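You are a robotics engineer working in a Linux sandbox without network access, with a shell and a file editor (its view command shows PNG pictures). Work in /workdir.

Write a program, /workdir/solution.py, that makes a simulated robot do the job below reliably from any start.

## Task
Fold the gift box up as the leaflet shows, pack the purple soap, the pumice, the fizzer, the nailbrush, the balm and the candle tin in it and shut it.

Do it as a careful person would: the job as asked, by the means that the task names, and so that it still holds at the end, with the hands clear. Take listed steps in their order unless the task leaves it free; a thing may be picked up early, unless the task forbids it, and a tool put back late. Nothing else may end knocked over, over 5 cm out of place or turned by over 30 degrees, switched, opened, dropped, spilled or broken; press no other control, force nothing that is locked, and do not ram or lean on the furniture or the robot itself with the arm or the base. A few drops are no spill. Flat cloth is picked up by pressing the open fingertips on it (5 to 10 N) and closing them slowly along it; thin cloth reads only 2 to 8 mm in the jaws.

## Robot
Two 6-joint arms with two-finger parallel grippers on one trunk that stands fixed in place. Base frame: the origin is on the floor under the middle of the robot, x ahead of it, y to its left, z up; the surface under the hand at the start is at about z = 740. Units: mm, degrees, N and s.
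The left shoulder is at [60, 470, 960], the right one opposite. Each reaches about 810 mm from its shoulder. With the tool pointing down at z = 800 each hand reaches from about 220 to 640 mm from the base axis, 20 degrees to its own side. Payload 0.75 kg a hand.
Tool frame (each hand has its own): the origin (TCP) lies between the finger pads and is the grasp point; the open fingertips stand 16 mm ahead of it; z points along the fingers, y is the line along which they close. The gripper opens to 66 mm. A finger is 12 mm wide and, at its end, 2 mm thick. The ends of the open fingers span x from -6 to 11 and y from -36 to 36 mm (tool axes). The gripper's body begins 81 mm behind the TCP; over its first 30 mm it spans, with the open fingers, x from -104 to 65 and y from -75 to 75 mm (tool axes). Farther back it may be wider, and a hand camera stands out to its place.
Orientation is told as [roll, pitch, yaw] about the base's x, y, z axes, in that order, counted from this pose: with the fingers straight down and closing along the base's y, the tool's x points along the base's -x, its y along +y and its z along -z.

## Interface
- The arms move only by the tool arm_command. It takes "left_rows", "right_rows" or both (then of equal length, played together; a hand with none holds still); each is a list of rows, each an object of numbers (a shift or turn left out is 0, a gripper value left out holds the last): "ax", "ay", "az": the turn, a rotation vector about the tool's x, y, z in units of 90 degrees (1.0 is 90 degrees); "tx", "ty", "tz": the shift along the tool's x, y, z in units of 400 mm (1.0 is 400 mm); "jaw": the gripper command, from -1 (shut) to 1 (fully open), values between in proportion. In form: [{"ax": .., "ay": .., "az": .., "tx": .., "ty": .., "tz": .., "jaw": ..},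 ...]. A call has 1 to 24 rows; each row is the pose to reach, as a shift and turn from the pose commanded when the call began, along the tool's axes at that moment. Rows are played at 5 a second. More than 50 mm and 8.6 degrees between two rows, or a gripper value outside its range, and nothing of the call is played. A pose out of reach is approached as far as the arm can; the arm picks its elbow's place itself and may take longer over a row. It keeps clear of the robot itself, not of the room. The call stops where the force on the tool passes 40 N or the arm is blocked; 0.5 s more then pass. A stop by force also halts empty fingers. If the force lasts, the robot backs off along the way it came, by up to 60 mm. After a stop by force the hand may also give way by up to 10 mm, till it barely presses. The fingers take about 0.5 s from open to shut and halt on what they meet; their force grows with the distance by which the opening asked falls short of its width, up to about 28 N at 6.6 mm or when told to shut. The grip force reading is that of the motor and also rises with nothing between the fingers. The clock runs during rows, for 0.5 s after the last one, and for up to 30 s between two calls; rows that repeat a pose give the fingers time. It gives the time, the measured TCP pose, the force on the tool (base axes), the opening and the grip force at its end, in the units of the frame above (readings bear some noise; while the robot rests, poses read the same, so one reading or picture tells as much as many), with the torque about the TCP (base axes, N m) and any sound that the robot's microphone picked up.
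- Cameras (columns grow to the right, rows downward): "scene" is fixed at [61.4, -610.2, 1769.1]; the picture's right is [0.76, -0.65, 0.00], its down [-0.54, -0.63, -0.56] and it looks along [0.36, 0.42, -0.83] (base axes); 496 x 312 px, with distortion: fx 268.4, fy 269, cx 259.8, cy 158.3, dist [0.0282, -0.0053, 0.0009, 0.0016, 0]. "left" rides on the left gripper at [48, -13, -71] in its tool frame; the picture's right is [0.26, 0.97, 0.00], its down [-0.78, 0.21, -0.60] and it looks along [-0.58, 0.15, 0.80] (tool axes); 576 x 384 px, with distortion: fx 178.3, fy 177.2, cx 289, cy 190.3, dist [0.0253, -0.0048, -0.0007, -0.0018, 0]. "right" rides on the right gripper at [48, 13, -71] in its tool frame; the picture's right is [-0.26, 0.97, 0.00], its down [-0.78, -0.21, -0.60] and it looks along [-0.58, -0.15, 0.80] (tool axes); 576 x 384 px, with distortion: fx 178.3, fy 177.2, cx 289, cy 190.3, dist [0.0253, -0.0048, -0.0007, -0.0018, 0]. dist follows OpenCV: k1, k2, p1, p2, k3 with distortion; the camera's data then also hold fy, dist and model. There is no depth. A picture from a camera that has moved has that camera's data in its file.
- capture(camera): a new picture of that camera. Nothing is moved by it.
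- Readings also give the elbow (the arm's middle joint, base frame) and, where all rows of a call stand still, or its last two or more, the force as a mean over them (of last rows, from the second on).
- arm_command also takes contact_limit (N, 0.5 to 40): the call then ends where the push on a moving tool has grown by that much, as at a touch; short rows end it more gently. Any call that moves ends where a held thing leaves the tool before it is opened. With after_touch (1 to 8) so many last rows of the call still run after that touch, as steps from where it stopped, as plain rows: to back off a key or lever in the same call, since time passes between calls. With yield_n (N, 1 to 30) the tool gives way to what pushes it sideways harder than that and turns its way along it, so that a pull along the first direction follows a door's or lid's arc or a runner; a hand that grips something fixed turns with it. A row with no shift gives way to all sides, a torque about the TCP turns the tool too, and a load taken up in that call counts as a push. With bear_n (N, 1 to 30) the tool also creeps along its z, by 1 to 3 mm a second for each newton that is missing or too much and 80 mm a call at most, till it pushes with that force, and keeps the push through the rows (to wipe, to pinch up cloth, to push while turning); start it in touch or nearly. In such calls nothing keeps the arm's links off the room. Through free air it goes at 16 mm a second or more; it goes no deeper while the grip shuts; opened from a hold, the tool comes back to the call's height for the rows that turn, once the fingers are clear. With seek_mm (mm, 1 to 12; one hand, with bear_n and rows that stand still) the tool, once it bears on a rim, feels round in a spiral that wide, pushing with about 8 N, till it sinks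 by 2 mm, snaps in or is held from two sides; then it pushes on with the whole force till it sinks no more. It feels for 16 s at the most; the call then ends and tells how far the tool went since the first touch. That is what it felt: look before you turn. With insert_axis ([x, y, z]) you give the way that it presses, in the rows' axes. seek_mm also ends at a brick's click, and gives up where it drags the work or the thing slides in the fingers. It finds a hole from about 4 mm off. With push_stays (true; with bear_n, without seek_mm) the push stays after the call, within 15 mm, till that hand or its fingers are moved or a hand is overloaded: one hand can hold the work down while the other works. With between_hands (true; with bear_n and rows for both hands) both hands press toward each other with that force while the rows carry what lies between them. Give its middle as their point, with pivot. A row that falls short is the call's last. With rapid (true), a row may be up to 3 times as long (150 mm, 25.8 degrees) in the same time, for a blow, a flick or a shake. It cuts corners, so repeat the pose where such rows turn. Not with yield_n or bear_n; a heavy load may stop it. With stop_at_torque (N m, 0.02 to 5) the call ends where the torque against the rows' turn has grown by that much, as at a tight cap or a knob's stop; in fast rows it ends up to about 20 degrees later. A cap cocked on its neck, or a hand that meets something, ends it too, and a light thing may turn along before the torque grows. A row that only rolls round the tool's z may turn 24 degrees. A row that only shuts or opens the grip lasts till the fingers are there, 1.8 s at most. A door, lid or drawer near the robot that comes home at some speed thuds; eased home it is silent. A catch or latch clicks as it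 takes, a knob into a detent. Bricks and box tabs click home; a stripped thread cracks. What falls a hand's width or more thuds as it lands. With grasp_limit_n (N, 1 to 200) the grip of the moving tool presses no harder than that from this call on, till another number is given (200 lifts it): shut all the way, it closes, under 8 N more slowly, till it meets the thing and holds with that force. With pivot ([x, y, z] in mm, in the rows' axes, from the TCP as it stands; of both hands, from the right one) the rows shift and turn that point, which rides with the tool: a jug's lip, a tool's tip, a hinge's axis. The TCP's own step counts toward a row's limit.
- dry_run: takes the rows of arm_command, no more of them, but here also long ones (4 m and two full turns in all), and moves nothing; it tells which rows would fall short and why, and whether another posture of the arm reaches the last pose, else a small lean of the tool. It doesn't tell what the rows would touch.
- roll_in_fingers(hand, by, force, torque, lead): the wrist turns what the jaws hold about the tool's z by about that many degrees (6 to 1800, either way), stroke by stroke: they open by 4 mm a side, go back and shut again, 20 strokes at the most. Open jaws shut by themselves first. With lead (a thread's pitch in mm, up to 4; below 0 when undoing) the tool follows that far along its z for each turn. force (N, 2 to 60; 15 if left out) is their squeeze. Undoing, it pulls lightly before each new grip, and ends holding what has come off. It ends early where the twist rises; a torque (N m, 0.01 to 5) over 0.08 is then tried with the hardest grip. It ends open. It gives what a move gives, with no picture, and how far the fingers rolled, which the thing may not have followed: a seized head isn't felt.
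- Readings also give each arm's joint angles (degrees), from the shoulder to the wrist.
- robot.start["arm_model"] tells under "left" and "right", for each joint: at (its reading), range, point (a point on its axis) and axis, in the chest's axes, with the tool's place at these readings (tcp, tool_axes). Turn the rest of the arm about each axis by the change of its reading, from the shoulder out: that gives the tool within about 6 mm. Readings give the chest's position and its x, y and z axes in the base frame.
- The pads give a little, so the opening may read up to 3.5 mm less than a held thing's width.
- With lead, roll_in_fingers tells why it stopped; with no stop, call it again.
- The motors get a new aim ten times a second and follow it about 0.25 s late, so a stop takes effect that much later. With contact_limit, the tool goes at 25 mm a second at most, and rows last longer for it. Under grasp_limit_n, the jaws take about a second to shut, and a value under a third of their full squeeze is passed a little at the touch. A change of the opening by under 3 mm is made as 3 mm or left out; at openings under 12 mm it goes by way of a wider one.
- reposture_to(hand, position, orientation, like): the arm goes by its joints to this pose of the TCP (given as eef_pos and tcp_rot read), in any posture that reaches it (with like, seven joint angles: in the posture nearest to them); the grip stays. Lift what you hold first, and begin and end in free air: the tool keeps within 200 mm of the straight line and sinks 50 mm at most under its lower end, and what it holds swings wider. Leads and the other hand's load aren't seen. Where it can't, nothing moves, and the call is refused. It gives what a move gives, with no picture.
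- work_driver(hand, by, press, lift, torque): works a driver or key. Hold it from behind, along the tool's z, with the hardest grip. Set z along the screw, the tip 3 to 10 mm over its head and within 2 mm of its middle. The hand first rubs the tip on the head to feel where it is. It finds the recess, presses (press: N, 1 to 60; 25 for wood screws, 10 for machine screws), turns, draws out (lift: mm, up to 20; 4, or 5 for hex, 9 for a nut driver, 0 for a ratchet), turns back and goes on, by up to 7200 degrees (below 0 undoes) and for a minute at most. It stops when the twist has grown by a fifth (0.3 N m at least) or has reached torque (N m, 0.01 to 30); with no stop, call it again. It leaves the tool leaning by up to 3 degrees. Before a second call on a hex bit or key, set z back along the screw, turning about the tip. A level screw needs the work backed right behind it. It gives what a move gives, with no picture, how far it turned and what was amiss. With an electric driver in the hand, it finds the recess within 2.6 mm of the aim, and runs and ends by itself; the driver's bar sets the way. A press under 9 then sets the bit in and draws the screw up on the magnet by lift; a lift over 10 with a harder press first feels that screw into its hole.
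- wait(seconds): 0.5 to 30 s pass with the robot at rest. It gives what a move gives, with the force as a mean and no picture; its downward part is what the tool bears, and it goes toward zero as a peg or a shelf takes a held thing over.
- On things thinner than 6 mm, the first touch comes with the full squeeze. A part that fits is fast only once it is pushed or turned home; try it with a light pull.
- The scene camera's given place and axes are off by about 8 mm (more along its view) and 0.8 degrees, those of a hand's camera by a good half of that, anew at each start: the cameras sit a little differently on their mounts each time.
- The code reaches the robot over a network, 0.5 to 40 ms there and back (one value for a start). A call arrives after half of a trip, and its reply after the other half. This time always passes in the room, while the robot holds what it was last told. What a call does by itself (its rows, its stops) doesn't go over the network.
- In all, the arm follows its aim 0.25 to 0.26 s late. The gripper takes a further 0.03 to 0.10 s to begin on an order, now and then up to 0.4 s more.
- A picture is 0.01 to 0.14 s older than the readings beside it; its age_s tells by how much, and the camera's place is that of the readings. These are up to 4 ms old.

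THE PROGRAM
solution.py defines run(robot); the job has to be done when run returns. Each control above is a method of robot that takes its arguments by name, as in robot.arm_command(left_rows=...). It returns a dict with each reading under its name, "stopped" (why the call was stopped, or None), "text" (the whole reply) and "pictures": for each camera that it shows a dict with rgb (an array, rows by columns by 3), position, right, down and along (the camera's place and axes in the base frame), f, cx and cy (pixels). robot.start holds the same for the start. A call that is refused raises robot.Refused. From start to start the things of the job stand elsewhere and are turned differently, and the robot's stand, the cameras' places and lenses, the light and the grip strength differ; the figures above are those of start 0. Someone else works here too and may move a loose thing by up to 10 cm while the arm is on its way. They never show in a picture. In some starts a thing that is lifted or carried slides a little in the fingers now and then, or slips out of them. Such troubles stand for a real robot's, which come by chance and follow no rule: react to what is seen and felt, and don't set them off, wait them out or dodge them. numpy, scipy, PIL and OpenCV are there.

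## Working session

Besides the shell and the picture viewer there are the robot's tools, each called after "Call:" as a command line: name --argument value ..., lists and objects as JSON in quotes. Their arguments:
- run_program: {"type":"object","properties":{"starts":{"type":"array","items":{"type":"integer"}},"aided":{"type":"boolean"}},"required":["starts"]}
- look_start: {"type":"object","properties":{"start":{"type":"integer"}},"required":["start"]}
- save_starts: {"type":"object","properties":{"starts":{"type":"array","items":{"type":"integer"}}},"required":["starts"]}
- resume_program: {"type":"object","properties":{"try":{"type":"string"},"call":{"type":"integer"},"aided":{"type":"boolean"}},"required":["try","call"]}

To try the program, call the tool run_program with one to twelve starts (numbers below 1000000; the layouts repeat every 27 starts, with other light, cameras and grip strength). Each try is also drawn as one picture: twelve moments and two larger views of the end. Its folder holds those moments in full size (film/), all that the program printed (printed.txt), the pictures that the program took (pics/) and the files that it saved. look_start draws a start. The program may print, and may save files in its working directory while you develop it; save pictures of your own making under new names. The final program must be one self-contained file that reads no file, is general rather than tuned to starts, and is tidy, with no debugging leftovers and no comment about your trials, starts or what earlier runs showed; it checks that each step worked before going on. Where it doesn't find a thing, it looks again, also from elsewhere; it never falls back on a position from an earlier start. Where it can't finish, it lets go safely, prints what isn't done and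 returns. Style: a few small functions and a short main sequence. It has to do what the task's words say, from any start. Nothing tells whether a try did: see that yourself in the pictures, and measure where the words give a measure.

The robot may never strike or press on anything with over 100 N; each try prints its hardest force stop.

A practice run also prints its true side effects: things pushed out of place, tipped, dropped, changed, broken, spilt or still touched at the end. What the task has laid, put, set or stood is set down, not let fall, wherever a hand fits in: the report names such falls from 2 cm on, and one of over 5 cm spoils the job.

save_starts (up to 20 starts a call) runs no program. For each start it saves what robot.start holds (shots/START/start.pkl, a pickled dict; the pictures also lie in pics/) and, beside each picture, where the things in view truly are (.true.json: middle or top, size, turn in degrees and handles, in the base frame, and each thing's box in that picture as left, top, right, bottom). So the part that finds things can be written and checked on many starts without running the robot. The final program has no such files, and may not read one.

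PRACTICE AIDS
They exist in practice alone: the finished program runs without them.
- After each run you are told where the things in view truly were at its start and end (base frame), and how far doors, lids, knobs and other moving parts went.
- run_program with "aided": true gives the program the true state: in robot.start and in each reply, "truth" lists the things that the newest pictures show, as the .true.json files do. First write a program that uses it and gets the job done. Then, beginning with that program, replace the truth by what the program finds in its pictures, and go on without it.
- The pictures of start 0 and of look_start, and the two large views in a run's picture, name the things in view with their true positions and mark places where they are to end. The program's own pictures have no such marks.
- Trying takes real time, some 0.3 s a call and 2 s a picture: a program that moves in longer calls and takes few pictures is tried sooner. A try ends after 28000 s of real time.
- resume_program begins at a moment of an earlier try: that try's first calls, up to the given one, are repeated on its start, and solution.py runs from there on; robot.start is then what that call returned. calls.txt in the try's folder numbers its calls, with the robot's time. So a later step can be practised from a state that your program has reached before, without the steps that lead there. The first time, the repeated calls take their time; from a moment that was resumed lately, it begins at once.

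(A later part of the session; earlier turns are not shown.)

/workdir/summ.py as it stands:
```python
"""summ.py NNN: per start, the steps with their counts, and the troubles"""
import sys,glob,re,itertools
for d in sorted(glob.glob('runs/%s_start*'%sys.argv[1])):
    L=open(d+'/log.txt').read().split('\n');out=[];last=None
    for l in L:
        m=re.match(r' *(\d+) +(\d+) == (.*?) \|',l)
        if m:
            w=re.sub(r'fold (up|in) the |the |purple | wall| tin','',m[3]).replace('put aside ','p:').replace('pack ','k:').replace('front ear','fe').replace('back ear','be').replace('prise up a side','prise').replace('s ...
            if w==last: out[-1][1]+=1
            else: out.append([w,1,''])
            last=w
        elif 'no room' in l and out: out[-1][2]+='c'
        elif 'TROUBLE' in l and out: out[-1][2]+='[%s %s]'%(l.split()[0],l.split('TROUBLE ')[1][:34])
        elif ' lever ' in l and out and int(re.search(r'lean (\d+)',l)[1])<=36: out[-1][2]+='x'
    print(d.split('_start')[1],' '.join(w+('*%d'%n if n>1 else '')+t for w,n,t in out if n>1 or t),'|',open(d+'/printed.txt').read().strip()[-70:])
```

Call:
run_program --starts '[293,279,301,304,307,310,311,313,314,317,321,322]' --aided true

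```text
start 293: the program ran to its end; ended at 1395 s after 824 calls; force stops 0; side effects: none; picture: runs/080_start293/film.png
truly, at the start (base frame, mm): gift box middle [393.0, -47.0, 741.0], turned 14.0 degrees; purple soap middle [537.0, 235.0, 750.0], turned -164.0 degrees; gift box inside top [392.0, -46.0, 743.0], turned 14.0 degrees; pumice middle [439.0, 488.0, 750.0], turned -139.0 degrees; fizzer middle [634.0, -313.0, 749.0], turned 151.0 degrees; nailbrush middle [547.0, -304.0, 751.0], turned 4.0 degrees; balm middle [486.0, 337.0, 749.0], turned -56.0 degrees; candle tin middle [662.0, -427.0, 749.0], turned -30.0 degrees; gift box lid middle [338.0, 176.0, 741.0], turned to 0.0 degrees (shut 90.0, open 0.0); gift box back wall middle [365.0, 67.0, 741.0], turned to -0.0 degrees (shut 90.0, open 0.0); gift box left lid wing middle [238.0, 155.0, 741.0], turned to 0.0 degrees (shut 90.0, open 0.0); gift box left back ear middle [256.0, 40.0, 741.0], turned to 0.0 degrees (shut 90.0, open 0.0); gift box right lid wing middle [436.0, 203.0, 741.0], turned to 0.0 degrees (shut 90.0, open 0.0); gift box right back ear middle [474.0, 93.0, 741.0], turned to 0.0 degrees (shut 90.0, open 0.0); gift box lid flap middle [313.0, 280.0, 741.0], turned to 0.0 degrees (shut 90.0, open 0.0); gift box left side middle [284.0, -74.0, 741.0], turned to 0.0 degrees (shut 90.0, open 0.0)
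truly, at the end (base frame, mm): gift box inside top [415.0, 2.0, 743.0], turned -3.0 degrees; gift box wall top middle [410.0, -88.0, 793.0], turned to 85.8 degrees (shut 90.0, open 0.0); gift box front wall middle [410.0, -91.0, 767.0], turned to 89.5 degrees (shut 90.0, open 0.0); gift box back wall middle [421.0, 93.0, 767.0], turned to 88.0 degrees (shut 90.0, open 0.0)
truly, parts that move: gift box lid turns from 90 (shut) to 0 (open) degrees: 0 at the start, -1.7 to 94.2 on the way, 94.2 at the end; gift box back wall turns from 90 (shut) to 0 (open) degrees: -0 at the start, -0.9 to 88 on the way, 88 at the end; gift box left lid wing turns from 90 (shut) to 0 (open) degrees: 0 at the start, 0 to 158.4 on the way, 90.7 at the end; gift box left back ear turns from 90 (shut) to 0 (open) degrees: 0 at the start, -40.4 to 152.7 on the way, 89.5 at the end; gift box right lid wing turns from 90 (shut) to 0 (open) degrees: 0 at the start, 0 to 159.6 on the way, 92.5 at the end; gift box right back ear turns from 90 (shut) to 0 (open) degrees: 0 at the start, -30.9 to 154.3 on the way, 89.3 at the end; gift box lid flap turns from 90 (shut) to 0 (open) degrees: 0 at the start, 0 to 140.5 on the way, 85.7 at the end; gift box left side turns from 90 (shut) to 0 (open) degrees: 0 at the start, 0 to 152.1 on the way, 89.4 at the end
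DONE t=1395 cpu=33

start 279: the program ran to its end; ended at 1051 s after 650 calls; force stops 1, the hardest at 40 N; side effects: none; picture: runs/080_start279/film.png
truly, at the start (base frame, mm): gift box middle [394.0, 148.0, 741.0], turned 150.0 degrees; purple soap middle [615.0, 486.0, 750.0], turned -102.0 degrees; gift box inside top [393.0, 146.0, 743.0], turned 150.0 degrees; pumice middle [519.0, 473.0, 750.0], turned -13.0 degrees; fizzer middle [464.0, -285.0, 749.0], turned 152.0 degrees; nailbrush middle [241.0, -308.0, 751.0], turned -153.0 degrees; balm middle [713.0, 289.0, 749.0], turned -41.0 degrees; candle tin middle [337.0, -308.0, 749.0], turned -41.0 degrees; gift box front wall middle [451.0, 250.0, 741.0], turned to -0.0 degrees (shut 90.0, open 0.0); gift box right front ear middle [354.0, 305.0, 741.0], turned to -0.0 degrees (shut 90.0, open 0.0); gift box wall top middle [466.0, 275.0, 741.0], turned to -0.0 degrees (shut 90.0, open 0.0); gift box inner wall middle [480.0, 300.0, 741.0], turned to 0.0 degrees (shut 90.0, open 0.0); gift box right side middle [296.0, 203.0, 741.0], turned to 0.0 degrees (shut 90.0, open 0.0); gift box left front ear middle [549.0, 195.0, 741.0], turned to -0.0 degrees (shut 90.0, open 0.0); gift box left side middle [491.0, 92.0, 741.0], turned to 0.0 degrees (shut 90.0, open 0.0); gift box back wall middle [336.0, 46.0, 741.0], turned to -0.0 degrees (shut 90.0, open 0.0)
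truly, at the end (base frame, mm): gift box middle [392.0, 43.0, 741.0], turned -180.0 degrees; gift box inside top [392.0, 41.0, 743.0], turned -180.0 degrees; fizzer middle [469.0, -487.0, 749.0], turned 125.0 degrees; nailbrush middle [292.0, -490.0, 751.0], turned 156.0 degrees; balm middle [355.0, 515.0, 749.0], turned -16.0 degrees; candle tin middle [610.0, -482.0, 749.0], turned -75.0 degrees; gift box lid flap middle [395.0, -294.0, 742.0], turned to 0.0 degrees (shut 90.0, open 0.0); gift box inner wall middle [390.0, 217.0, 742.0], turned to 0.2 degrees (shut 90.0, open 0.0); gift box wall top middle [391.0, 189.0, 742.0], turned to 0.5 degrees (shut 90.0, open 0.0); gift box left lid wing middle [496.0, -189.0, 742.0], turned to 0.7 degrees (shut 90.0, open 0.0); gift box lid middle [394.0, -187.0, 742.0], turned to -0.0 degrees (shut 90.0, open 0.0); gift box left front ear middle [450.0, 131.0, 769.0], turned to 89.8 degrees (shut 90.0, open 0.0); gift box front wall middle [391.0, 160.0, 741.0], turned to -0.0 degrees (shut 90.0, open 0.0); gift box right front ear middle [333.0, 131.0, 768.0], turned to 89.4 degrees (shut 90.0, open 0.0); gift box right lid wing middle [292.0, -191.0, 742.0], turned to 0.6 degrees (shut 90.0, open 0.0)
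truly, parts that move: gift box front wall turns from 90 (shut) to 0 (open) degrees: -0 at the start, -0.1 to 0.4 on the way, -0 at the end; gift box right front ear turns from 90 (shut) to 0 (open) degrees: -0 at the start, -41.5 to 153.7 on the way, 89.4 at the end; gift box wall top turns from 90 (shut) to 0 (open) degrees: -0 at the start, -0 to 0.5 on the way, 0.5 at the end; gift box inner wall turns from 90 (shut) to 0 (open) degrees: 0 at the start, 0 to 0.2 on the way, 0.2 at the end; gift box right side turns from 90 (shut) to 0 (open) degrees: 0 at the start, 0 to 152.5 on the way, 88.7 at the end; gift box left front ear turns from 90 (shut) to 0 (open) degrees: -0 at the start, -30.8 to 154.6 on the way, 89.8 at the end; gift box left side turns from 90 (shut) to 0 (open) degrees: 0 at the start, 0 to 149.7 on the way, 86.5 at the end; gift box back wall turns from 90 (shut) to 0 (open) degrees: -0 at the start, -0.7 to 0.7 on the way, 0 at the end
FAILED at roll the front wall : Trouble('could not roll the front wall') t=1051 cpu=48

start 301: the program ran to its end; ended at 1530 s after 906 calls; force stops 0; side effects: none; picture: runs/080_start301/film.png
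truly, at the start (base frame, mm): gift box middle [451.0, -92.0, 741.0], turned 4.0 degrees; purple soap middle [583.0, 232.0, 750.0], turned 117.0 degrees; gift box inside top [450.0, -90.0, 743.0], turned 4.0 degrees; pumice middle [561.0, 407.0, 750.0], turned 126.0 degrees; fizzer middle [314.0, -347.0, 749.0], turned 27.0 degrees; nailbrush middle [443.0, -407.0, 751.0], turned 15.0 degrees; balm middle [476.0, 361.0, 749.0], turned -48.0 degrees; candle tin middle [617.0, -345.0, 749.0], turned -87.0 degrees; gift box left front ear middle [347.0, -217.0, 741.0], turned to -0.0 degrees (shut 90.0, open 0.0); gift box front wall middle [459.0, -209.0, 741.0], turned to -0.0 degrees (shut 90.0, open 0.0); gift box left side middle [339.0, -99.0, 741.0], turned to 0.0 degrees (shut 90.0, open 0.0); gift box wall top middle [461.0, -237.0, 741.0], turned to -0.0 degrees (shut 90.0, open 0.0); gift box inner wall middle [463.0, -266.0, 741.0], turned to 0.0 degrees (shut 90.0, open 0.0); gift box left lid wing middle [333.0, 133.0, 741.0], turned to 0.0 degrees (shut 90.0, open 0.0); gift box lid middle [435.0, 137.0, 741.0], turned to 0.0 degrees (shut 90.0, open 0.0); gift box left back ear middle [331.0, 17.0, 741.0], turned to 0.0 degrees (shut 90.0, open 0.0)
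truly, at the end (base frame, mm): gift box inside top [414.0, 0.0, 743.0], turned -4.0 degrees; gift box wall top middle [408.0, -90.0, 793.0], turned to 87.8 degrees (shut 90.0, open 0.0); gift box back wall middle [420.0, 91.0, 767.0], turned to 87.7 degrees (shut 90.0, open 0.0); gift box front wall middle [408.0, -93.0, 767.0], turned to 89.4 degrees (shut 90.0, open 0.0); gift box inner wall middle [408.0, -86.0, 768.0], turned to 91.4 degrees (shut 90.0, open 0.0)
truly, parts that move: gift box left front ear turns from 90 (shut) to 0 (open) degrees: -0 at the start, -48.2 to 153.2 on the way, 89.6 at the end; gift box front wall turns from 90 (shut) to 0 (open) degrees: -0 at the start, -0.2 to 90.6 on the way, 89.4 at the end; gift box left side turns from 90 (shut) to 0 (open) degrees: 0 at the start, 0 to 154.5 on the way, 89.9 at the end; gift box wall top turns from 90 (shut) to 0 (open) degrees: -0 at the start, -0.1 to 90.1 on the way, 87.8 at the end; gift box inner wall turns from 90 (shut) to 0 (open) degrees: 0 at the start, 0 to 131.6 on the way, 91.4 at the end; gift box left lid wing turns from 90 (shut) to 0 (open) degrees: 0 at the start, 0 to 157.5 on the way, 89.1 at the end; gift box lid turns from 90 (shut) to 0 (open) degrees: 0 at the start, -1.2 to 94.5 on the way, 94.5 at the end; gift box left back ear turns from 90 (shut) to 0 (open) degrees: 0 at the start, -48.6 to 153.1 on the way, 89.5 at the end
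DONE t=1530 cpu=40

start 304: the program ran to its end; ended at 1284 s after 761 calls; force stops 1, the hardest at 58 N; side effects: none; picture: runs/080_start304/film.png
truly, at the start (base frame, mm): gift box middle [428.0, -164.0, 741.0], turned 18.0 degrees; purple soap middle [298.0, 465.0, 750.0], turned -95.0 degrees; gift box inside top [427.0, -163.0, 743.0], turned 18.0 degrees; pumice middle [579.0, 394.0, 750.0], turned 138.0 degrees; fizzer middle [444.0, -496.0, 749.0], turned 43.0 degrees; nailbrush middle [625.0, -357.0, 751.0], turned -171.0 degrees; balm middle [571.0, 205.0, 749.0], turned -53.0 degrees; candle tin middle [296.0, -430.0, 749.0], turned 162.0 degrees; gift box lid middle [355.0, 53.0, 741.0], turned to 0.0 degrees (shut 90.0, open 0.0); gift box lid flap middle [321.0, 155.0, 741.0], turned to 0.0 degrees (shut 90.0, open 0.0); gift box right lid wing middle [451.0, 89.0, 741.0], turned to 0.0 degrees (shut 90.0, open 0.0); gift box left lid wing middle [257.0, 24.0, 741.0], turned to 0.0 degrees (shut 90.0, open 0.0); gift box back wall middle [391.0, -53.0, 741.0], turned to -0.0 degrees (shut 90.0, open 0.0); gift box right back ear middle [497.0, -18.0, 741.0], turned to 0.0 degrees (shut 90.0, open 0.0); gift box left back ear middle [285.0, -89.0, 741.0], turned to 0.0 degrees (shut 90.0, open 0.0); gift box left front ear middle [359.0, -311.0, 741.0], turned to -0.0 degrees (shut 90.0, open 0.0)
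truly, at the end (base frame, mm): gift box inside top [429.0, -9.0, 743.0], turned -5.0 degrees; gift box wall top middle [422.0, -98.0, 793.0], turned to 89.0 degrees (shut 90.0, open 0.0); gift box front wall middle [421.0, -102.0, 767.0], turned to 89.4 degrees (shut 90.0, open 0.0)
truly, parts that move: gift box lid turns from 90 (shut) to 0 (open) degrees: 0 at the start, -1.4 to 94.5 on the way, 94.5 at the end; gift box lid flap turns from 90 (shut) to 0 (open) degrees: 0 at the start, 0 to 140 on the way, 85.3 at the end; gift box right lid wing turns from 90 (shut) to 0 (open) degrees: 0 at the start, 0 to 157.5 on the way, 90.9 at the end; gift box left lid wing turns from 90 (shut) to 0 (open) degrees: 0 at the start, 0 to 161.3 on the way, 91.1 at the end; gift box back wall turns from 90 (shut) to 0 (open) degrees: -0 at the start, -0.6 to 87.7 on the way, 87.7 at the end; gift box right back ear turns from 90 (shut) to 0 (open) degrees: 0 at the start, -31.1 to 153.1 on the way, 88.7 at the end; gift box left back ear turns from 90 (shut) to 0 (open) degrees: 0 at the start, -44.8 to 152.8 on the way, 89.5 at the end; gift box left front ear turns from 90 (shut) to 0 (open) degrees: -0 at the start, -44.4 to 154.4 on the way, 89.6 at the end
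DONE t=1284 cpu=26

start 307: the program ran to its end; ended at 1422 s after 816 calls; force stops 0; side effects: none; picture: runs/080_start307/film.png
truly, at the start (base frame, mm): gift box middle [456.0, -89.0, 741.0], turned 8.0 degrees; purple soap middle [501.0, 372.0, 750.0], turned -156.0 degrees; gift box inside top [456.0, -87.0, 743.0], turned 8.0 degrees; pumice middle [488.0, 516.0, 750.0], turned 12.0 degrees; fizzer middle [604.0, -409.0, 749.0], turned 9.0 degrees; nailbrush middle [362.0, -338.0, 751.0], turned 94.0 degrees; balm middle [638.0, 374.0, 749.0], turned 152.0 degrees; candle tin middle [643.0, -306.0, 749.0], turned -129.0 degrees; gift box left lid wing middle [324.0, 128.0, 741.0], turned to 0.0 degrees (shut 90.0, open 0.0); gift box left side middle [345.0, -104.0, 741.0], turned to 0.0 degrees (shut 90.0, open 0.0); gift box lid middle [425.0, 138.0, 741.0], turned to 0.0 degrees (shut 90.0, open 0.0); gift box lid flap middle [411.0, 245.0, 741.0], turned to 0.0 degrees (shut 90.0, open 0.0); gift box left front ear middle [361.0, -221.0, 741.0], turned to -0.0 degrees (shut 90.0, open 0.0); gift box left back ear middle [330.0, 12.0, 741.0], turned to 0.0 degrees (shut 90.0, open 0.0); gift box back wall middle [441.0, 27.0, 741.0], turned to -0.0 degrees (shut 90.0, open 0.0); gift box front wall middle [472.0, -205.0, 741.0], turned to -0.0 degrees (shut 90.0, open 0.0)
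truly, at the end (base frame, mm): gift box inside top [413.0, -2.0, 743.0], turned -4.0 degrees; gift box wall top middle [407.0, -92.0, 793.0], turned to 88.2 degrees (shut 90.0, open 0.0); gift box front wall middle [407.0, -95.0, 767.0], turned to 89.4 degrees (shut 90.0, open 0.0); gift box left back ear middle [360.0, 88.0, 767.0], turned to 89.5 degrees (shut 90.0, open 0.0); gift box back wall middle [418.0, 89.0, 767.0], turned to 87.8 degrees (shut 90.0, open 0.0)
truly, parts that move: gift box left lid wing turns from 90 (shut) to 0 (open) degrees: 0 at the start, 0 to 156.4 on the way, 90.6 at the end; gift box left side turns from 90 (shut) to 0 (open) degrees: 0 at the start, 0 to 153.8 on the way, 89.7 at the end; gift box lid turns from 90 (shut) to 0 (open) degrees: 0 at the start, -1.9 to 94.3 on the way, 94.3 at the end; gift box lid flap turns from 90 (shut) to 0 (open) degrees: 0 at the start, 0 to 140.6 on the way, 85.5 at the end; gift box left front ear turns from 90 (shut) to 0 (open) degrees: -0 at the start, -45.9 to 153.5 on the way, 89.6 at the end; gift box left back ear turns from 90 (shut) to 0 (open) degrees: 0 at the start, -46.3 to 153.2 on the way, 89.5 at the end; gift box back wall turns from 90 (shut) to 0 (open) degrees: -0 at the start, -0.4 to 87.8 on the way, 87.8 at the end; gift box front wall turns from 90 (shut) to 0 (open) degrees: -0 at the start, -0.3 to 90.6 on the way, 89.4 at the end
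DONE t=1422 cpu=32

start 310: the program ran to its end; ended at 1384 s after 803 calls; force stops 0; side effects: none; picture: runs/080_start310/film.png
truly, at the start (base frame, mm): gift box middle [441.0, 19.0, 741.0], turned 15.0 degrees; purple soap middle [706.0, 400.0, 750.0], turned -115.0 degrees; gift box inside top [440.0, 21.0, 743.0], turned 15.0 degrees; pumice middle [445.0, 433.0, 750.0], turned -151.0 degrees; fizzer middle [413.0, -413.0, 749.0], turned -7.0 degrees; nailbrush middle [642.0, -280.0, 751.0], turned -46.0 degrees; balm middle [546.0, 353.0, 749.0], turned 1.0 degrees; candle tin middle [546.0, -275.0, 749.0], turned 4.0 degrees; gift box left front ear middle [364.0, -124.0, 741.0], turned to -0.0 degrees (shut 90.0, open 0.0); gift box inner wall middle [487.0, -149.0, 741.0], turned to 0.0 degrees (shut 90.0, open 0.0); gift box wall top middle [479.0, -122.0, 741.0], turned to -0.0 degrees (shut 90.0, open 0.0); gift box front wall middle [472.0, -94.0, 741.0], turned to -0.0 degrees (shut 90.0, open 0.0); gift box back wall middle [410.0, 132.0, 741.0], turned to -0.0 degrees (shut 90.0, open 0.0); gift box lid middle [381.0, 240.0, 741.0], turned to 0.0 degrees (shut 90.0, open 0.0); gift box left lid wing middle [281.0, 217.0, 741.0], turned to 0.0 degrees (shut 90.0, open 0.0); gift box left back ear middle [302.0, 102.0, 741.0], turned to 0.0 degrees (shut 90.0, open 0.0)
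truly, at the end (base frame, mm): gift box inside top [405.0, 2.0, 743.0], turned -5.0 degrees; gift box wall top middle [397.0, -88.0, 793.0], turned to 88.1 degrees (shut 90.0, open 0.0); gift box front wall middle [397.0, -91.0, 767.0], turned to 89.4 degrees (shut 90.0, open 0.0)
truly, parts that move: gift box left front ear turns from 90 (shut) to 0 (open) degrees: -0 at the start, -51 to 153.2 on the way, 89.6 at the end; gift box inner wall turns from 90 (shut) to 0 (open) degrees: 0 at the start, 0 to 130.9 on the way, 91.1 at the end; gift box wall top turns from 90 (shut) to 0 (open) degrees: -0 at the start, -0 to 90.2 on the way, 88.1 at the end; gift box front wall turns from 90 (shut) to 0 (open) degrees: -0 at the start, -0.2 to 90.6 on the way, 89.4 at the end; gift box back wall turns from 90 (shut) to 0 (open) degrees: -0 at the start, -0.4 to 87.9 on the way, 87.9 at the end; gift box lid turns from 90 (shut) to 0 (open) degrees: 0 at the start, -1.5 to 94.2 on the way, 94.2 at the end; gift box left lid wing turns from 90 (shut) to 0 (open) degrees: 0 at the start, 0 to 160.2 on the way, 90.4 at the end; gift box left back ear turns from 90 (shut) to 0 (open) degrees: 0 at the start, -51.3 to 153.5 on the way, 89.5 at the end
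DONE t=1384 cpu=33

start 311: the program ran to its end; ended at 1367 s after 810 calls; force stops 0; side effects: none; picture: runs/080_start311/film.png
truly, at the start (base frame, mm): gift box middle [427.0, -56.0, 741.0], turned 8.0 degrees; purple soap middle [297.0, 384.0, 750.0], turned 118.0 degrees; gift box inside top [427.0, -54.0, 743.0], turned 8.0 degrees; pumice middle [411.0, 369.0, 750.0], turned -48.0 degrees; fizzer middle [341.0, -481.0, 749.0], turned -84.0 degrees; nailbrush middle [382.0, -339.0, 751.0], turned 42.0 degrees; balm middle [575.0, 379.0, 749.0], turned -65.0 degrees; candle tin middle [643.0, -281.0, 749.0], turned -161.0 degrees; gift box left front ear middle [333.0, -189.0, 741.0], turned to -0.0 degrees (shut 90.0, open 0.0); gift box left lid wing middle [292.0, 159.0, 741.0], turned to 0.0 degrees (shut 90.0, open 0.0); gift box left side middle [316.0, -73.0, 741.0], turned to 0.0 degrees (shut 90.0, open 0.0); gift box lid middle [393.0, 171.0, 741.0], turned to 0.0 degrees (shut 90.0, open 0.0); gift box left back ear middle [299.0, 43.0, 741.0], turned to 0.0 degrees (shut 90.0, open 0.0); gift box back wall middle [410.0, 60.0, 741.0], turned to -0.0 degrees (shut 90.0, open 0.0); gift box front wall middle [444.0, -172.0, 741.0], turned to -0.0 degrees (shut 90.0, open 0.0); gift box wall top middle [448.0, -201.0, 741.0], turned to -0.0 degrees (shut 90.0, open 0.0)
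truly, at the end (base frame, mm): gift box inside top [400.0, 2.0, 743.0], turned -4.0 degrees; gift box wall top middle [393.0, -88.0, 793.0], turned to 87.1 degrees (shut 90.0, open 0.0); gift box front wall middle [393.0, -91.0, 767.0], turned to 89.4 degrees (shut 90.0, open 0.0)
truly, parts that move: gift box left front ear turns from 90 (shut) to 0 (open) degrees: -0 at the start, -45.1 to 153.9 on the way, 89.6 at the end; gift box left lid wing turns from 90 (shut) to 0 (open) degrees: 0 at the start, 0 to 158.5 on the way, 91.5 at the end; gift box left side turns from 90 (shut) to 0 (open) degrees: 0 at the start, 0 to 153.6 on the way, 89.2 at the end; gift box lid turns from 90 (shut) to 0 (open) degrees: 0 at the start, -1.8 to 93.9 on the way, 93.8 at the end; gift box left back ear turns from 90 (shut) to 0 (open) degrees: 0 at the start, -45.5 to 153.2 on the way, 89.4 at the end; gift box back wall turns from 90 (shut) to 0 (open) degrees: -0 at the start, -0.5 to 87.6 on the way, 87.6 at the end; gift box front wall turns from 90 (shut) to 0 (open) degrees: -0 at the start, -0.2 to 90.6 on the way, 89.4 at the end; gift box wall top turns from 90 (shut) to 0 (open) degrees: -0 at the start, -0.1 to 89.1 on the way, 87.1 at the end
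DONE t=1367 cpu=31

start 313: the program ran to its end; ended at 1340 s after 783 calls; force stops 1, the hardest at 40 N; side effects: none; picture: runs/080_start313/film.png
truly, at the start (base frame, mm): gift box middle [425.0, -152.0, 741.0], turned 23.0 degrees; purple soap middle [484.0, 399.0, 750.0], turned -2.0 degrees; gift box inside top [424.0, -151.0, 743.0], turned 23.0 degrees; pumice middle [498.0, 288.0, 750.0], turned 104.0 degrees; fizzer middle [677.0, -356.0, 749.0], turned -52.0 degrees; nailbrush middle [473.0, -489.0, 751.0], turned -177.0 degrees; balm middle [684.0, 323.0, 749.0], turned 10.0 degrees; gift box lid middle [336.0, 59.0, 741.0], turned to 0.0 degrees (shut 90.0, open 0.0); gift box lid flap middle [295.0, 158.0, 741.0], turned to 0.0 degrees (shut 90.0, open 0.0); gift box left side middle [321.0, -195.0, 741.0], turned to 0.0 degrees (shut 90.0, open 0.0); gift box right lid wing middle [429.0, 102.0, 741.0], turned to 0.0 degrees (shut 90.0, open 0.0); gift box left front ear middle [367.0, -304.0, 741.0], turned to -0.0 degrees (shut 90.0, open 0.0); gift box left lid wing middle [241.0, 23.0, 741.0], turned to 0.0 degrees (shut 90.0, open 0.0); gift box front wall middle [470.0, -260.0, 741.0], turned to -0.0 degrees (shut 90.0, open 0.0); gift box wall top middle [481.0, -287.0, 741.0], turned to -0.0 degrees (shut 90.0, open 0.0); gift box back wall middle [380.0, -44.0, 741.0], turned to -0.0 degrees (shut 90.0, open 0.0)
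truly, at the end (base frame, mm): gift box inside top [417.0, 6.0, 743.0], turned -3.0 degrees; gift box wall top middle [412.0, -84.0, 793.0], turned to 84.1 degrees (shut 90.0, open 0.0); gift box front wall middle [411.0, -87.0, 767.0], turned to 89.5 degrees (shut 90.0, open 0.0); gift box back wall middle [422.0, 97.0, 767.0], turned to 87.7 degrees (shut 90.0, open 0.0); gift box inner wall middle [412.0, -80.0, 768.0], turned to 95.0 degrees (shut 90.0, open 0.0)
truly, parts that move: gift box lid turns from 90 (shut) to 0 (open) degrees: 0 at the start, -1.1 to 94.5 on the way, 94.5 at the end; gift box lid flap turns from 90 (shut) to 0 (open) degrees: 0 at the start, 0 to 140.4 on the way, 85.3 at the end; gift box left side turns from 90 (shut) to 0 (open) degrees: 0 at the start, 0 to 151.8 on the way, 88.9 at the end; gift box right lid wing turns from 90 (shut) to 0 (open) degrees: 0 at the start, 0 to 159.4 on the way, 91.9 at the end; gift box left front ear turns from 90 (shut) to 0 (open) degrees: -0 at the start, -39.4 to 153.1 on the way, 89.6 at the end; gift box left lid wing turns from 90 (shut) to 0 (open) degrees: 0 at the start, 0 to 155.3 on the way, 88.8 at the end; gift box front wall turns from 90 (shut) to 0 (open) degrees: -0 at the start, -0.2 to 90.6 on the way, 89.5 at the end; gift box wall top turns from 90 (shut) to 0 (open) degrees: -0 at the start, -0 to 86.3 on the way, 84.1 at the end
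DONE t=1340 cpu=29

start 314: the program ran to its end; ended at 1353 s after 800 calls; force stops 0; side effects: gb brush was dropped, not set down; nailbrush was let fall 6 cm into its place; picture: runs/080_start314/film.png
truly, at the start (base frame, mm): gift box middle [491.0, 58.0, 741.0], turned 156.0 degrees; purple soap middle [338.0, 230.0, 750.0], turned -40.0 degrees; gift box inside top [490.0, 56.0, 743.0], turned 156.0 degrees; pumice middle [411.0, 473.0, 750.0], turned 34.0 degrees; fizzer middle [450.0, -383.0, 749.0], turned -104.0 degrees; nailbrush middle [687.0, -382.0, 751.0], turned -55.0 degrees; balm middle [408.0, 327.0, 749.0], turned 108.0 degrees; candle tin middle [556.0, -338.0, 749.0], turned 151.0 degrees; gift box lid middle [396.0, -151.0, 741.0], turned to 0.0 degrees (shut 90.0, open 0.0); gift box lid flap middle [352.0, -249.0, 741.0], turned to 0.0 degrees (shut 90.0, open 0.0); gift box left lid wing middle [487.0, -196.0, 741.0], turned to 0.0 degrees (shut 90.0, open 0.0); gift box right lid wing middle [302.0, -112.0, 741.0], turned to 0.0 degrees (shut 90.0, open 0.0); gift box back wall middle [442.0, -49.0, 741.0], turned to -0.0 degrees (shut 90.0, open 0.0); gift box left back ear middle [544.0, -95.0, 741.0], turned to 0.0 degrees (shut 90.0, open 0.0); gift box right side middle [388.0, 104.0, 741.0], turned to 0.0 degrees (shut 90.0, open 0.0); gift box right back ear middle [340.0, -2.0, 741.0], turned to 0.0 degrees (shut 90.0, open 0.0)
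truly, at the end (base frame, mm): gift box middle [400.0, 2.0, 741.0], turned -176.0 degrees; purple soap middle [405.0, 34.0, 753.0], turned 94.0 degrees; gift box inside top [400.0, 0.0, 743.0], turned -176.0 degrees; pumice middle [347.0, 11.0, 753.0], turned 99.0 degrees; fizzer middle [334.0, -493.0, 749.0], turned -120.0 degrees; nailbrush middle [274.0, -279.0, 754.0], turned -117.0 degrees; balm middle [449.0, 38.0, 752.0], turned 51.0 degrees; candle tin middle [475.0, -515.0, 749.0], turned 131.0 degrees; gift box lid flap middle [418.0, -288.0, 864.0], turned to 65.6 degrees (shut 90.0, open 0.0); gift box right lid wing middle [332.0, -211.0, 824.0], turned to 91.6 degrees (shut 90.0, open 0.0); gift box lid middle [413.0, -211.0, 805.0], turned to -2.0 degrees (shut 90.0, open 0.0); gift box left lid wing middle [496.0, -200.0, 824.0], turned to 87.9 degrees (shut 90.0, open 0.0); gift box wall top middle [394.0, 90.0, 793.0], turned to 85.4 degrees (shut 90.0, open 0.0); gift box front wall middle [394.0, 94.0, 767.0], turned to 89.5 degrees (shut 90.0, open 0.0); gift box back wall middle [407.0, -112.0, 754.0], turned to 28.7 degrees (shut 90.0, open 0.0); gift box inner wall middle [394.0, 86.0, 768.0], turned to 93.8 degrees (shut 90.0, open 0.0)
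truly, parts that move: gift box lid turns from 90 (shut) to 0 (open) degrees: 0 at the start, -2.2 to 9.5 on the way, -2 at the end; gift box lid flap turns from 90 (shut) to 0 (open) degrees: 0 at the start, 0 to 140 on the way, 65.6 at the end; gift box left lid wing turns from 90 (shut) to 0 (open) degrees: 0 at the start, 0 to 159.4 on the way, 87.9 at the end; gift box right lid wing turns from 90 (shut) to 0 (open) degrees: 0 at the start, 0 to 158.3 on the way, 91.6 at the end; gift box back wall turns from 90 (shut) to 0 (open) degrees: -0 at the start, -0.3 to 28.7 on the way, 28.7 at the end; gift box left back ear turns from 90 (shut) to 0 (open) degrees: 0 at the start, -31.3 to 153.9 on the way, 88.9 at the end; gift box right side turns from 90 (shut) to 0 (open) degrees: 0 at the start, 0 to 154 on the way, 89.2 at the end; gift box right back ear turns from 90 (shut) to 0 (open) degrees: 0 at the start, -47.1 to 154 on the way, 89 at the end
FAILED at pack nailbrush : Trouble('the nailbrush is not to be seen') t=1352 cpu=35

start 317: the program ran to its end; ended at 1301 s after 771 calls; force stops 0; side effects: none; picture: runs/080_start317/film.png
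truly, at the start (base frame, mm): gift box middle [364.0, -111.0, 741.0], turned 21.0 degrees; purple soap middle [547.0, 213.0, 750.0], turned -8.0 degrees; gift box inside top [363.0, -110.0, 743.0], turned 21.0 degrees; pumice middle [558.0, 330.0, 750.0], turned 152.0 degrees; fizzer middle [362.0, -457.0, 749.0], turned -176.0 degrees; nailbrush middle [565.0, -487.0, 751.0], turned -39.0 degrees; balm middle [543.0, 414.0, 749.0], turned 100.0 degrees; candle tin middle [576.0, -360.0, 749.0], turned 154.0 degrees; gift box lid middle [281.0, 102.0, 741.0], turned to -0.0 degrees (shut 90.0, open 0.0); gift box back wall middle [321.0, -2.0, 741.0], turned to -0.0 degrees (shut 90.0, open 0.0); gift box right lid wing middle [375.0, 142.0, 741.0], turned to 0.0 degrees (shut 90.0, open 0.0); gift box right back ear middle [426.0, 38.0, 741.0], turned to 0.0 degrees (shut 90.0, open 0.0); gift box left lid wing middle [185.0, 69.0, 741.0], turned to 0.0 degrees (shut 90.0, open 0.0); gift box lid flap middle [242.0, 203.0, 741.0], turned to 0.0 degrees (shut 90.0, open 0.0); gift box left back ear middle [217.0, -43.0, 741.0], turned to 0.0 degrees (shut 90.0, open 0.0); gift box front wall middle [406.0, -221.0, 741.0], turned to -0.0 degrees (shut 90.0, open 0.0)
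truly, at the end (base frame, mm): gift box wall top middle [411.0, -85.0, 793.0], turned to 88.8 degrees (shut 90.0, open 0.0); gift box front wall middle [411.0, -89.0, 767.0], turned to 89.4 degrees (shut 90.0, open 0.0); gift box inner wall middle [411.0, -81.0, 768.0], turned to 90.4 degrees (shut 90.0, open 0.0); gift box back wall middle [426.0, 95.0, 767.0], turned to 88.3 degrees (shut 90.0, open 0.0)
truly, parts that move: gift box lid turns from 90 (shut) to 0 (open) degrees: -0 at the start, -1.7 to 93.9 on the way, 93.9 at the end; gift box back wall turns from 90 (shut) to 0 (open) degrees: -0 at the start, -0.5 to 88.3 on the way, 88.3 at the end; gift box right lid wing turns from 90 (shut) to 0 (open) degrees: 0 at the start, 0 to 159 on the way, 91.7 at the end; gift box right back ear turns from 90 (shut) to 0 (open) degrees: 0 at the start, -30.5 to 153.5 on the way, 89.5 at the end; gift box left lid wing turns from 90 (shut) to 0 (open) degrees: 0 at the start, 0 to 158.9 on the way, 91.8 at the end; gift box lid flap turns from 90 (shut) to 0 (open) degrees: 0 at the start, 0 to 140.3 on the way, 86 at the end; gift box left back ear turns from 90 (shut) to 0 (open) degrees: 0 at the start, -44.6 to 153.2 on the way, 89.5 at the end; gift box front wall turns from 90 (shut) to 0 (open) degrees: -0 at the start, -0.2 to 90.6 on the way, 89.4 at the end
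DONE t=1301 cpu=27

start 321: the program ran to its end; ended at 1392 s after 848 calls; force stops 0; side effects: none; picture: runs/080_start321/film.png
truly, at the start (base frame, mm): gift box middle [343.0, 85.0, 741.0], turned -173.0 degrees; purple soap middle [550.0, 518.0, 750.0], turned 18.0 degrees; gift box inside top [344.0, 83.0, 743.0], turned -173.0 degrees; pumice middle [442.0, 331.0, 750.0], turned 11.0 degrees; fizzer middle [288.0, -316.0, 749.0], turned 93.0 degrees; nailbrush middle [541.0, -317.0, 751.0], turned 138.0 degrees; balm middle [592.0, 297.0, 749.0], turned 79.0 degrees; candle tin middle [416.0, -317.0, 749.0], turned 3.0 degrees; gift box lid middle [372.0, -143.0, 741.0], turned to 0.0 degrees (shut 90.0, open 0.0); gift box left lid wing middle [473.0, -133.0, 741.0], turned to 0.0 degrees (shut 90.0, open 0.0); gift box back wall middle [358.0, -31.0, 741.0], turned to -0.0 degrees (shut 90.0, open 0.0); gift box lid flap middle [385.0, -249.0, 741.0], turned to 0.0 degrees (shut 90.0, open 0.0); gift box right lid wing middle [271.0, -159.0, 741.0], turned to 0.0 degrees (shut 90.0, open 0.0); gift box left back ear middle [469.0, -17.0, 741.0], turned to 0.0 degrees (shut 90.0, open 0.0); gift box front wall middle [329.0, 201.0, 741.0], turned to -0.0 degrees (shut 90.0, open 0.0); gift box wall top middle [325.0, 230.0, 741.0], turned to -0.0 degrees (shut 90.0, open 0.0)
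truly, at the end (base frame, mm): gift box inside top [404.0, -4.0, 743.0], turned -177.0 degrees; gift box wall top middle [399.0, 86.0, 793.0], turned to 86.4 degrees (shut 90.0, open 0.0); gift box front wall middle [399.0, 89.0, 767.0], turned to 89.5 degrees (shut 90.0, open 0.0); gift box back wall middle [410.0, -95.0, 767.0], turned to 87.8 degrees (shut 90.0, open 0.0); gift box inner wall middle [399.0, 82.0, 768.0], turned to 92.8 degrees (shut 90.0, open 0.0)
truly, parts that move: gift box lid turns from 90 (shut) to 0 (open) degrees: 0 at the start, -2.1 to 94.3 on the way, 94.3 at the end; gift box left lid wing turns from 90 (shut) to 0 (open) degrees: 0 at the start, 0 to 159.3 on the way, 92.2 at the end; gift box back wall turns from 90 (shut) to 0 (open) degrees: -0 at the start, -0.6 to 87.8 on the way, 87.8 at the end; gift box lid flap turns from 90 (shut) to 0 (open) degrees: 0 at the start, 0 to 140.5 on the way, 85.5 at the end; gift box right lid wing turns from 90 (shut) to 0 (open) degrees: 0 at the start, 0 to 158.8 on the way, 91.6 at the end; gift box left back ear turns from 90 (shut) to 0 (open) degrees: 0 at the start, -31.4 to 154.2 on the way, 89.5 at the end; gift box front wall turns from 90 (shut) to 0 (open) degrees: -0 at the start, -0.2 to 90.6 on the way, 89.5 at the end; gift box wall top turns from 90 (shut) to 0 (open) degrees: -0 at the start, -0.1 to 88.8 on the way, 86.4 at the end
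DONE t=1392 cpu=40

start 322: the program ran to its end; ended at 306 s after 218 calls; force stops 0; side effects: gift box is still touched; picture: runs/080_start322/film.png
truly, at the start (base frame, mm): gift box middle [416.0, -7.0, 741.0], turned 18.0 degrees; purple soap middle [675.0, 417.0, 750.0], turned -86.0 degrees; gift box inside top [416.0, -5.0, 743.0], turned 18.0 degrees; pumice middle [538.0, 305.0, 750.0], turned -53.0 degrees; fizzer middle [347.0, -353.0, 749.0], turned 145.0 degrees; nailbrush middle [657.0, -403.0, 751.0], turned -157.0 degrees; balm middle [478.0, 441.0, 749.0], turned -140.0 degrees; candle tin middle [480.0, -314.0, 749.0], turned 41.0 degrees; gift box left front ear middle [347.0, -154.0, 741.0], turned to -0.0 degrees (shut 90.0, open 0.0); gift box left side middle [310.0, -42.0, 741.0], turned to 0.0 degrees (shut 90.0, open 0.0); gift box front wall middle [453.0, -118.0, 741.0], turned to -0.0 degrees (shut 90.0, open 0.0); gift box wall top middle [462.0, -146.0, 741.0], turned to -0.0 degrees (shut 90.0, open 0.0); gift box inner wall middle [471.0, -173.0, 741.0], turned to -0.0 degrees (shut 90.0, open 0.0); gift box lid middle [345.0, 211.0, 741.0], turned to 0.0 degrees (shut 90.0, open 0.0); gift box left lid wing middle [247.0, 182.0, 741.0], turned to 0.0 degrees (shut 90.0, open 0.0); gift box back wall middle [380.0, 104.0, 741.0], turned to -0.0 degrees (shut 90.0, open 0.0)
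truly, at the end (base frame, mm): gift box middle [361.0, -65.0, 741.0], turned -4.0 degrees; purple soap middle [617.0, 485.0, 750.0], turned -81.0 degrees; gift box inside top [361.0, -63.0, 743.0], turned -4.0 degrees; pumice middle [333.0, 487.0, 750.0], turned -24.0 degrees; nailbrush middle [612.0, -497.0, 751.0], turned -166.0 degrees; balm middle [478.0, 441.0, 749.0], turned -140.0 degrees; candle tin middle [470.0, -496.0, 749.0], turned 18.0 degrees; gift box left back ear middle [256.0, 58.0, 742.0], turned to 0.5 degrees (shut 90.0, open 0.0); gift box left side middle [249.0, -58.0, 742.0], turned to 1.3 degrees (shut 90.0, open 0.0); gift box back wall middle [368.0, 52.0, 741.0], turned to 0.1 degrees (shut 90.0, open 0.0); gift box left lid wing middle [273.0, 173.0, 742.0], turned to 0.8 degrees (shut 90.0, open 0.0); gift box left front ear middle [241.0, -175.0, 742.0], turned to 0.1 degrees (shut 90.0, open 0.0); gift box lid middle [375.0, 164.0, 742.0], turned to -0.1 degrees (shut 90.0, open 0.0); gift box front wall middle [353.0, -182.0, 742.0], turned to 0.0 degrees (shut 90.0, open 0.0); gift box right back ear middle [475.0, 45.0, 756.0], turned to 0.1 degrees (shut 90.0, open 0.0); gift box right side middle [468.0, -72.0, 757.0], turned to 35.8 degrees (shut 90.0, open 0.0)
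truly, parts that move: gift box left front ear turns from 90 (shut) to 0 (open) degrees: -0 at the start, -0 to 0.1 on the way, 0.1 at the end; gift box left side turns from 90 (shut) to 0 (open) degrees: 0 at the start, 0 to 1.3 on the way, 1.3 at the end; gift box front wall turns from 90 (shut) to 0 (open) degrees: -0 at the start, -0 to 0.2 on the way, 0 at the end; gift box wall top turns from 90 (shut) to 0 (open) degrees: -0 at the start, -0 to -0 on the way, -0 at the end; gift box inner wall turns from 90 (shut) to 0 (open) degrees: -0 at the start, -0 to -0 on the way, -0 at the end; gift box lid turns from 90 (shut) to 0 (open) degrees: 0 at the start, -0.8 to 0 on the way, -0.1 at the end; gift box left lid wing turns from 90 (shut) to 0 (open) degrees: 0 at the start, 0 to 0.8 on the way, 0.8 at the end; gift box back wall turns from 90 (shut) to 0 (open) degrees: -0 at the start, -0 to 0.6 on the way, 0.1 at the end
FAILED at fold up the side- : Trouble('a move fell short') t=306 cpu=16
```

```bash
cd /workdir && python3 summ.py 080; echo; grep -n "fold up the inner" runs/080_start279/log.txt | head -2; awk '/fold up the inner/{f=1} f' runs/080_start279/log.txt | cut -c1-190 | head -32; echo ...; awk '/roll the front/{f=1} f' runs/080_start279/log.txt | cut -c1-190 | head -40
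```

```text
279 prisex side-x side+*2 side-*2 inner[249 stopped in row 4 (left hand): the ] be-*2c roll front*7c[397 the inner is not between the finge][441 the inner is not between the finge][485 the inner is not between the finge][529 the inner is not between the finge][573 the inner is not between the finge][617 the inner is not between the finge] | he front wall : Trouble('could not roll the front wall') t=1051 cpu=48
293 side+*3x side-*2 be+*2c roll front*2c flap*2 wing+x wing+*2 wing-*2[580 the lid did not stay up] k:pumice*2c k:candle*2[735 the candle tin is not held well] | DONE t=1395 cpu=33
301 p:soap*3[76 the purple soap is not held well][133 the purple soap is not held well] side+*3x side-*2 be+*2c fe-*2c roll front*2c flap*2 wing+x wing+*2 wing-*2 k:pumice*2c | DONE t=1530 cpu=40
304 side+*3x side-*2 be+*2c roll front*2c flap*2 wing+x wing+*2 wing-*2 k:pumice*3c k:soap*2[604 stopped in row 3 (left hand): the ] | DONE t=1284 cpu=26
307 side+*3x side-*2 be+*2c roll front*2c flap*2 wing+x wing+*2 wing-*2[564 the lid did not stay up] k:pumice*4c[600 the box does not lie as it did]c[639 the pumice is not held well] | DONE t=1422 cpu=32
310 side+*3x side-*2 be+*2c roll front*2c flap*2 wing+x wing+*2 wing-*2 k:pumice*2c | DONE t=1384 cpu=33
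311 side+*3x side-*2 be+*2c roll front*2c flap*2 wing+x wing+*2 wing-*2[566 the lid did not stay up] k:pumice*2c k:soap*2[647 the purple soap is not held well] | DONE t=1367 cpu=31
313 prise*2[132 stopped in row 4 (right hand): the] side+*3x side-*2 be+*2c roll front*2c flap*2 wing+x wing+*2 wing-*2 k:pumice*2c | DONE t=1340 cpu=29
314 prise*2cxx side-x side+*2 side-*2 be-*2c roll front*2c flap*2 wing-x wing+*2 wing-*2 k:nailbrush*2c[769 the nailbrush is not held well] | k nailbrush : Trouble('the nailbrush is not to be seen') t=1352 cpu=35
317 prisex side+*2 side-*2 be+*2c roll front*2c flap*2 wing+x wing+*2 wing-*2[550 the lid did not stay up] k:pumice*2c | DONE t=1301 cpu=27
321 p:pumice*2[78 the pumice is not held well] prisex side+*3 side-*3[230 the side- is not between the finge] be-*2c roll front*2c flap*2 wing-x wing+*2 wing-*2 k:nailbrush*2c | DONE t=1392 cpu=40
322 side-*2[181 a move fell short][210 a move fell short] | AILED at fold up the side- : Trouble('a move fell short') t=306 cpu=16

94: 243  402 == fold up the inner | box (392,56,179) s+=88 be+=-19 fe+=-19 s-=87 be-=-15 fe-=-12
 243  402 == fold up the inner | box (392,56,179) s+=88 be+=-19 fe+=-19 s-=87 be-=-15 fe-=-12
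 243  402 score ((30,left))
 246  408 fit check #47 l ok (46, 5) err(-1,-8,-1) inner=-1~1.6/-0
 249  412 TROUBLE stopped in row 4 (left hand): the force on the tool passed its limit at 40 N (the readings are from after the stop); the commanded pose is now the measured one
 253  417 fit review #48 l ok (60, 4) err(-2,-8,-1) inner=-1~3.2/0
 258  425 fit review #49 l ok (167, 8) err(-2,-8,-1) inner=19~9.0/0
 259  425 fit review #50 r ok (100, 8) err(-2,-8,-1) inner=19~9.0/0
 262  429 fit review #51 l ok (81, 3) err(-2,-8,-1) inner=9~3.6/0
 263  429 fit review #52 r ok (92, 5) err(-2,-8,-1) inner=7~9.0/0
 266  433 fit review #53 l ok (18, 1) err(-2,-8,-1) inner=2~4.6/0
 267  433 fit review #54 r ok (36, 0) err(-2,-8,-1) inner=20~9.0/0
 270  438 fit review #55 l ok (80, 7) err(-2,-8,-1) inner=20~8.9/0
 271  438 fit review #56 r ok (75, 7) err(-2,-8,-1) inner=18~8.5/0
 274  444 fit review #57 l ok (59, 6) err(-2,-8,-1) inner=1~2.1/0
 275  444 fit review #58 r ok (62, 1) err(-2,-8,-1) inner=20~9.0/0
 279  451 fit review #59 l ok (95, 2) err(-2,-8,-1) inner=20~3.8/0
 280  451 fit review #60 r ok (91, 7) err(-2,-8,-1) inner=19~3.8/0
 280  451 == fold in the back ear+ | box (393,56,179) inner=19 s+=88 be+=-19 fe+=-19 s-=87 be-=-13 fe-=-13
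 280  451 right gap 20 room 25 22
 283  460 fit check #61 l ok (74, 7) err(-2,-7,-1) inner=19~3.8/0 be+=-19~2.2/-19
 287  464 fit check #62 r ok (52, 4) err(1,-9,-2) inner=19~3.8/0 be+=-19~3.0/-19
 293  484 ear back ear+ right 1 -19 w 1.9
 299  492 fit review #63 l ok (74, 8) err(-1,-6,-1) inner=19~4.3/0
 299  492 == fold in the back ear- | box (391,59,-179) inner=19 s+=87 be+=89 fe+=-19 s-=87 be-=-13 fe-=-12
 299  492 no room the two hands find no room
 303  495 fit review #65 l ok (66, 7) err(-2,-6,-1) inner=18~4.7/0 be-=0~9.3/-13
 303  495 fit review #66 r ok (88, 8) err(-2,-6,-1) inner=18~4.7/0 be-=-11~1.9/-13
 303  495 score ((26,left),(23,right))
 307  503 fit check #67 l ok (47, 5) err(-1,-7,-1) inner=18~4.7/0 s+=86~1.2/86
 310  509 stand side+ left (0,0,1,22) level 0.0 w 1.9
 315  516 fit review #68 l ok (49, 2) err(-2,-6,-2) inner=18~5.1/0 s+=88~1.6/89
 315  516 == fold in the back ear- | box (365,-24,-180) inner=18 s+=88 be+=88 fe+=-19 s-=87 be-=-11 fe-=-12
...
 367  622 == roll the front wall | box (358,-22,180) s+=87 be+=89 fe+=90 s-=86 be-=90 fe-=89
 367  622 no room the two hands find no room
 371  626 fit review #81 l ok (70, 3) err(-3,-6,-1)
 371  626 score ((26,left),(26,right))
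 376  637 fit check #83 l ok (47, 1) err(-2,-7,-1) s+=86~1.6/86
 379  642 stand side+ left (0,0,1,22) level 0.0 w 1.9
 384  649 fit review #84 l ok (51, 0) err(-2,-5,-1) s+=88~1.7/89
 384  649 == roll the front wall | box (397,48,180) s+=88 be+=89 fe+=89 s-=86 be-=91 fe-=89
 384  649 left gap 4 room 30 7
 384  649 roll left (-28,0,1,0.49) (1,38,20,1)
 384  649 left gap 8 room 28 11
 388  659 fit check #85 r ok (51, 0) err(-1,-6,-1) front=-0~2.0/0 rim=-0~0.1/0 inner=1~1.1/0
 392  664 fit check #86 l ok (35, 0) err(-2,-7,-1) front=1~1.2/0 rim=-0~0.1/0 inner=0~1.0/0
 397  674 stand inner left (-28,0,1,0.49) level -0.9 w 0.0
 397  674 TROUBLE the inner is not between the fingers
 404  683 fit review #87 l ok (65, 3) err(-1,-7,-1) inner=-2~9.0/0
 404  683 fit review #88 r ok (52, 0) err(-0,-7,-1) inner=22~9.0/0
 407  688 fit review #89 l ok (101, 11) err(-0,-7,-1) inner=-1~9.0/0?
 408  688 fit review #90 r ok (97, 15) err(-1,-7,-2) inner=44~9.0/0?
 411  692 fit review #91 l ok (77, 2) err(-1,-7,-2) inner=-1~5.4/0
 412  692 fit review #92 r ok (90, 2) err(-1,-7,-2) inner=-2~9.0/0
 415  697 fit review #93 l BAD (14, 0) err(-1,-7,-2) inner=-2~9.0/0
 416  697 fit review #94 r ok (38, 0) err(-1,-7,-2) inner=-2~9.0/0
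 419  702 fit review #95 l ok (96, 7) err(-1,-7,-2) inner=-3~9.0/0
 420  702 fit review #96 r ok (81, 15) err(-1,-7,-2) inner=-0~9.0/0
 423  708 fit review #97 l ok (56, 3) err(-1,-7,-2) inner=0~2.5/0
 424  708 fit review #98 r ok (80, 2) err(-1,-7,-2) inner=22~9.0/0
 428  716 fit review #99 l ok (107, 7) err(-1,-7,-2) inner=-3~9.0/0
 429  716 fit review #100 r ok (85, 6) err(-1,-7,-2) inner=1~9.0/0
 429  716 == roll the front wall | box (397,44,179) s+=89 be+=88 fe+=89 s-=87 be-=89 fe-=89
 429  716 left gap 4 room 30 10
 429  716 roll left (-28,0,1,0.63) (1,38,20,1)
 429  716 left gap 8 room 28 11
 432  726 fit check #101 r ok (51, 0) err(-0,-7,-2) front=0~2.2/-0 rim=-0~0.1/0 inner=1~9.0/0
 436  730 fit check #102 l ok (37, 0) err(-2,-8,-1) front=2~1.5/0 rim=-0~0.1/0 inner=-3~3.3/0
 441  741 stand inner left (-28,0,1,0.63) level 0.2 w 0.0
 441  741 TROUBLE the inner is not between the fingers
 448  748 fit review #103 l ok (65, 3) err(-1,-7,-1) inner=-3~9.0/0
 448  748 fit review #104 r ok (53, 0) err(-1,-7,-2) inner=22~9.0/0
 451  754 fit review #105 l ok (101, 8) err(-1,-7,-2) inner=-3~9.0/0?
```

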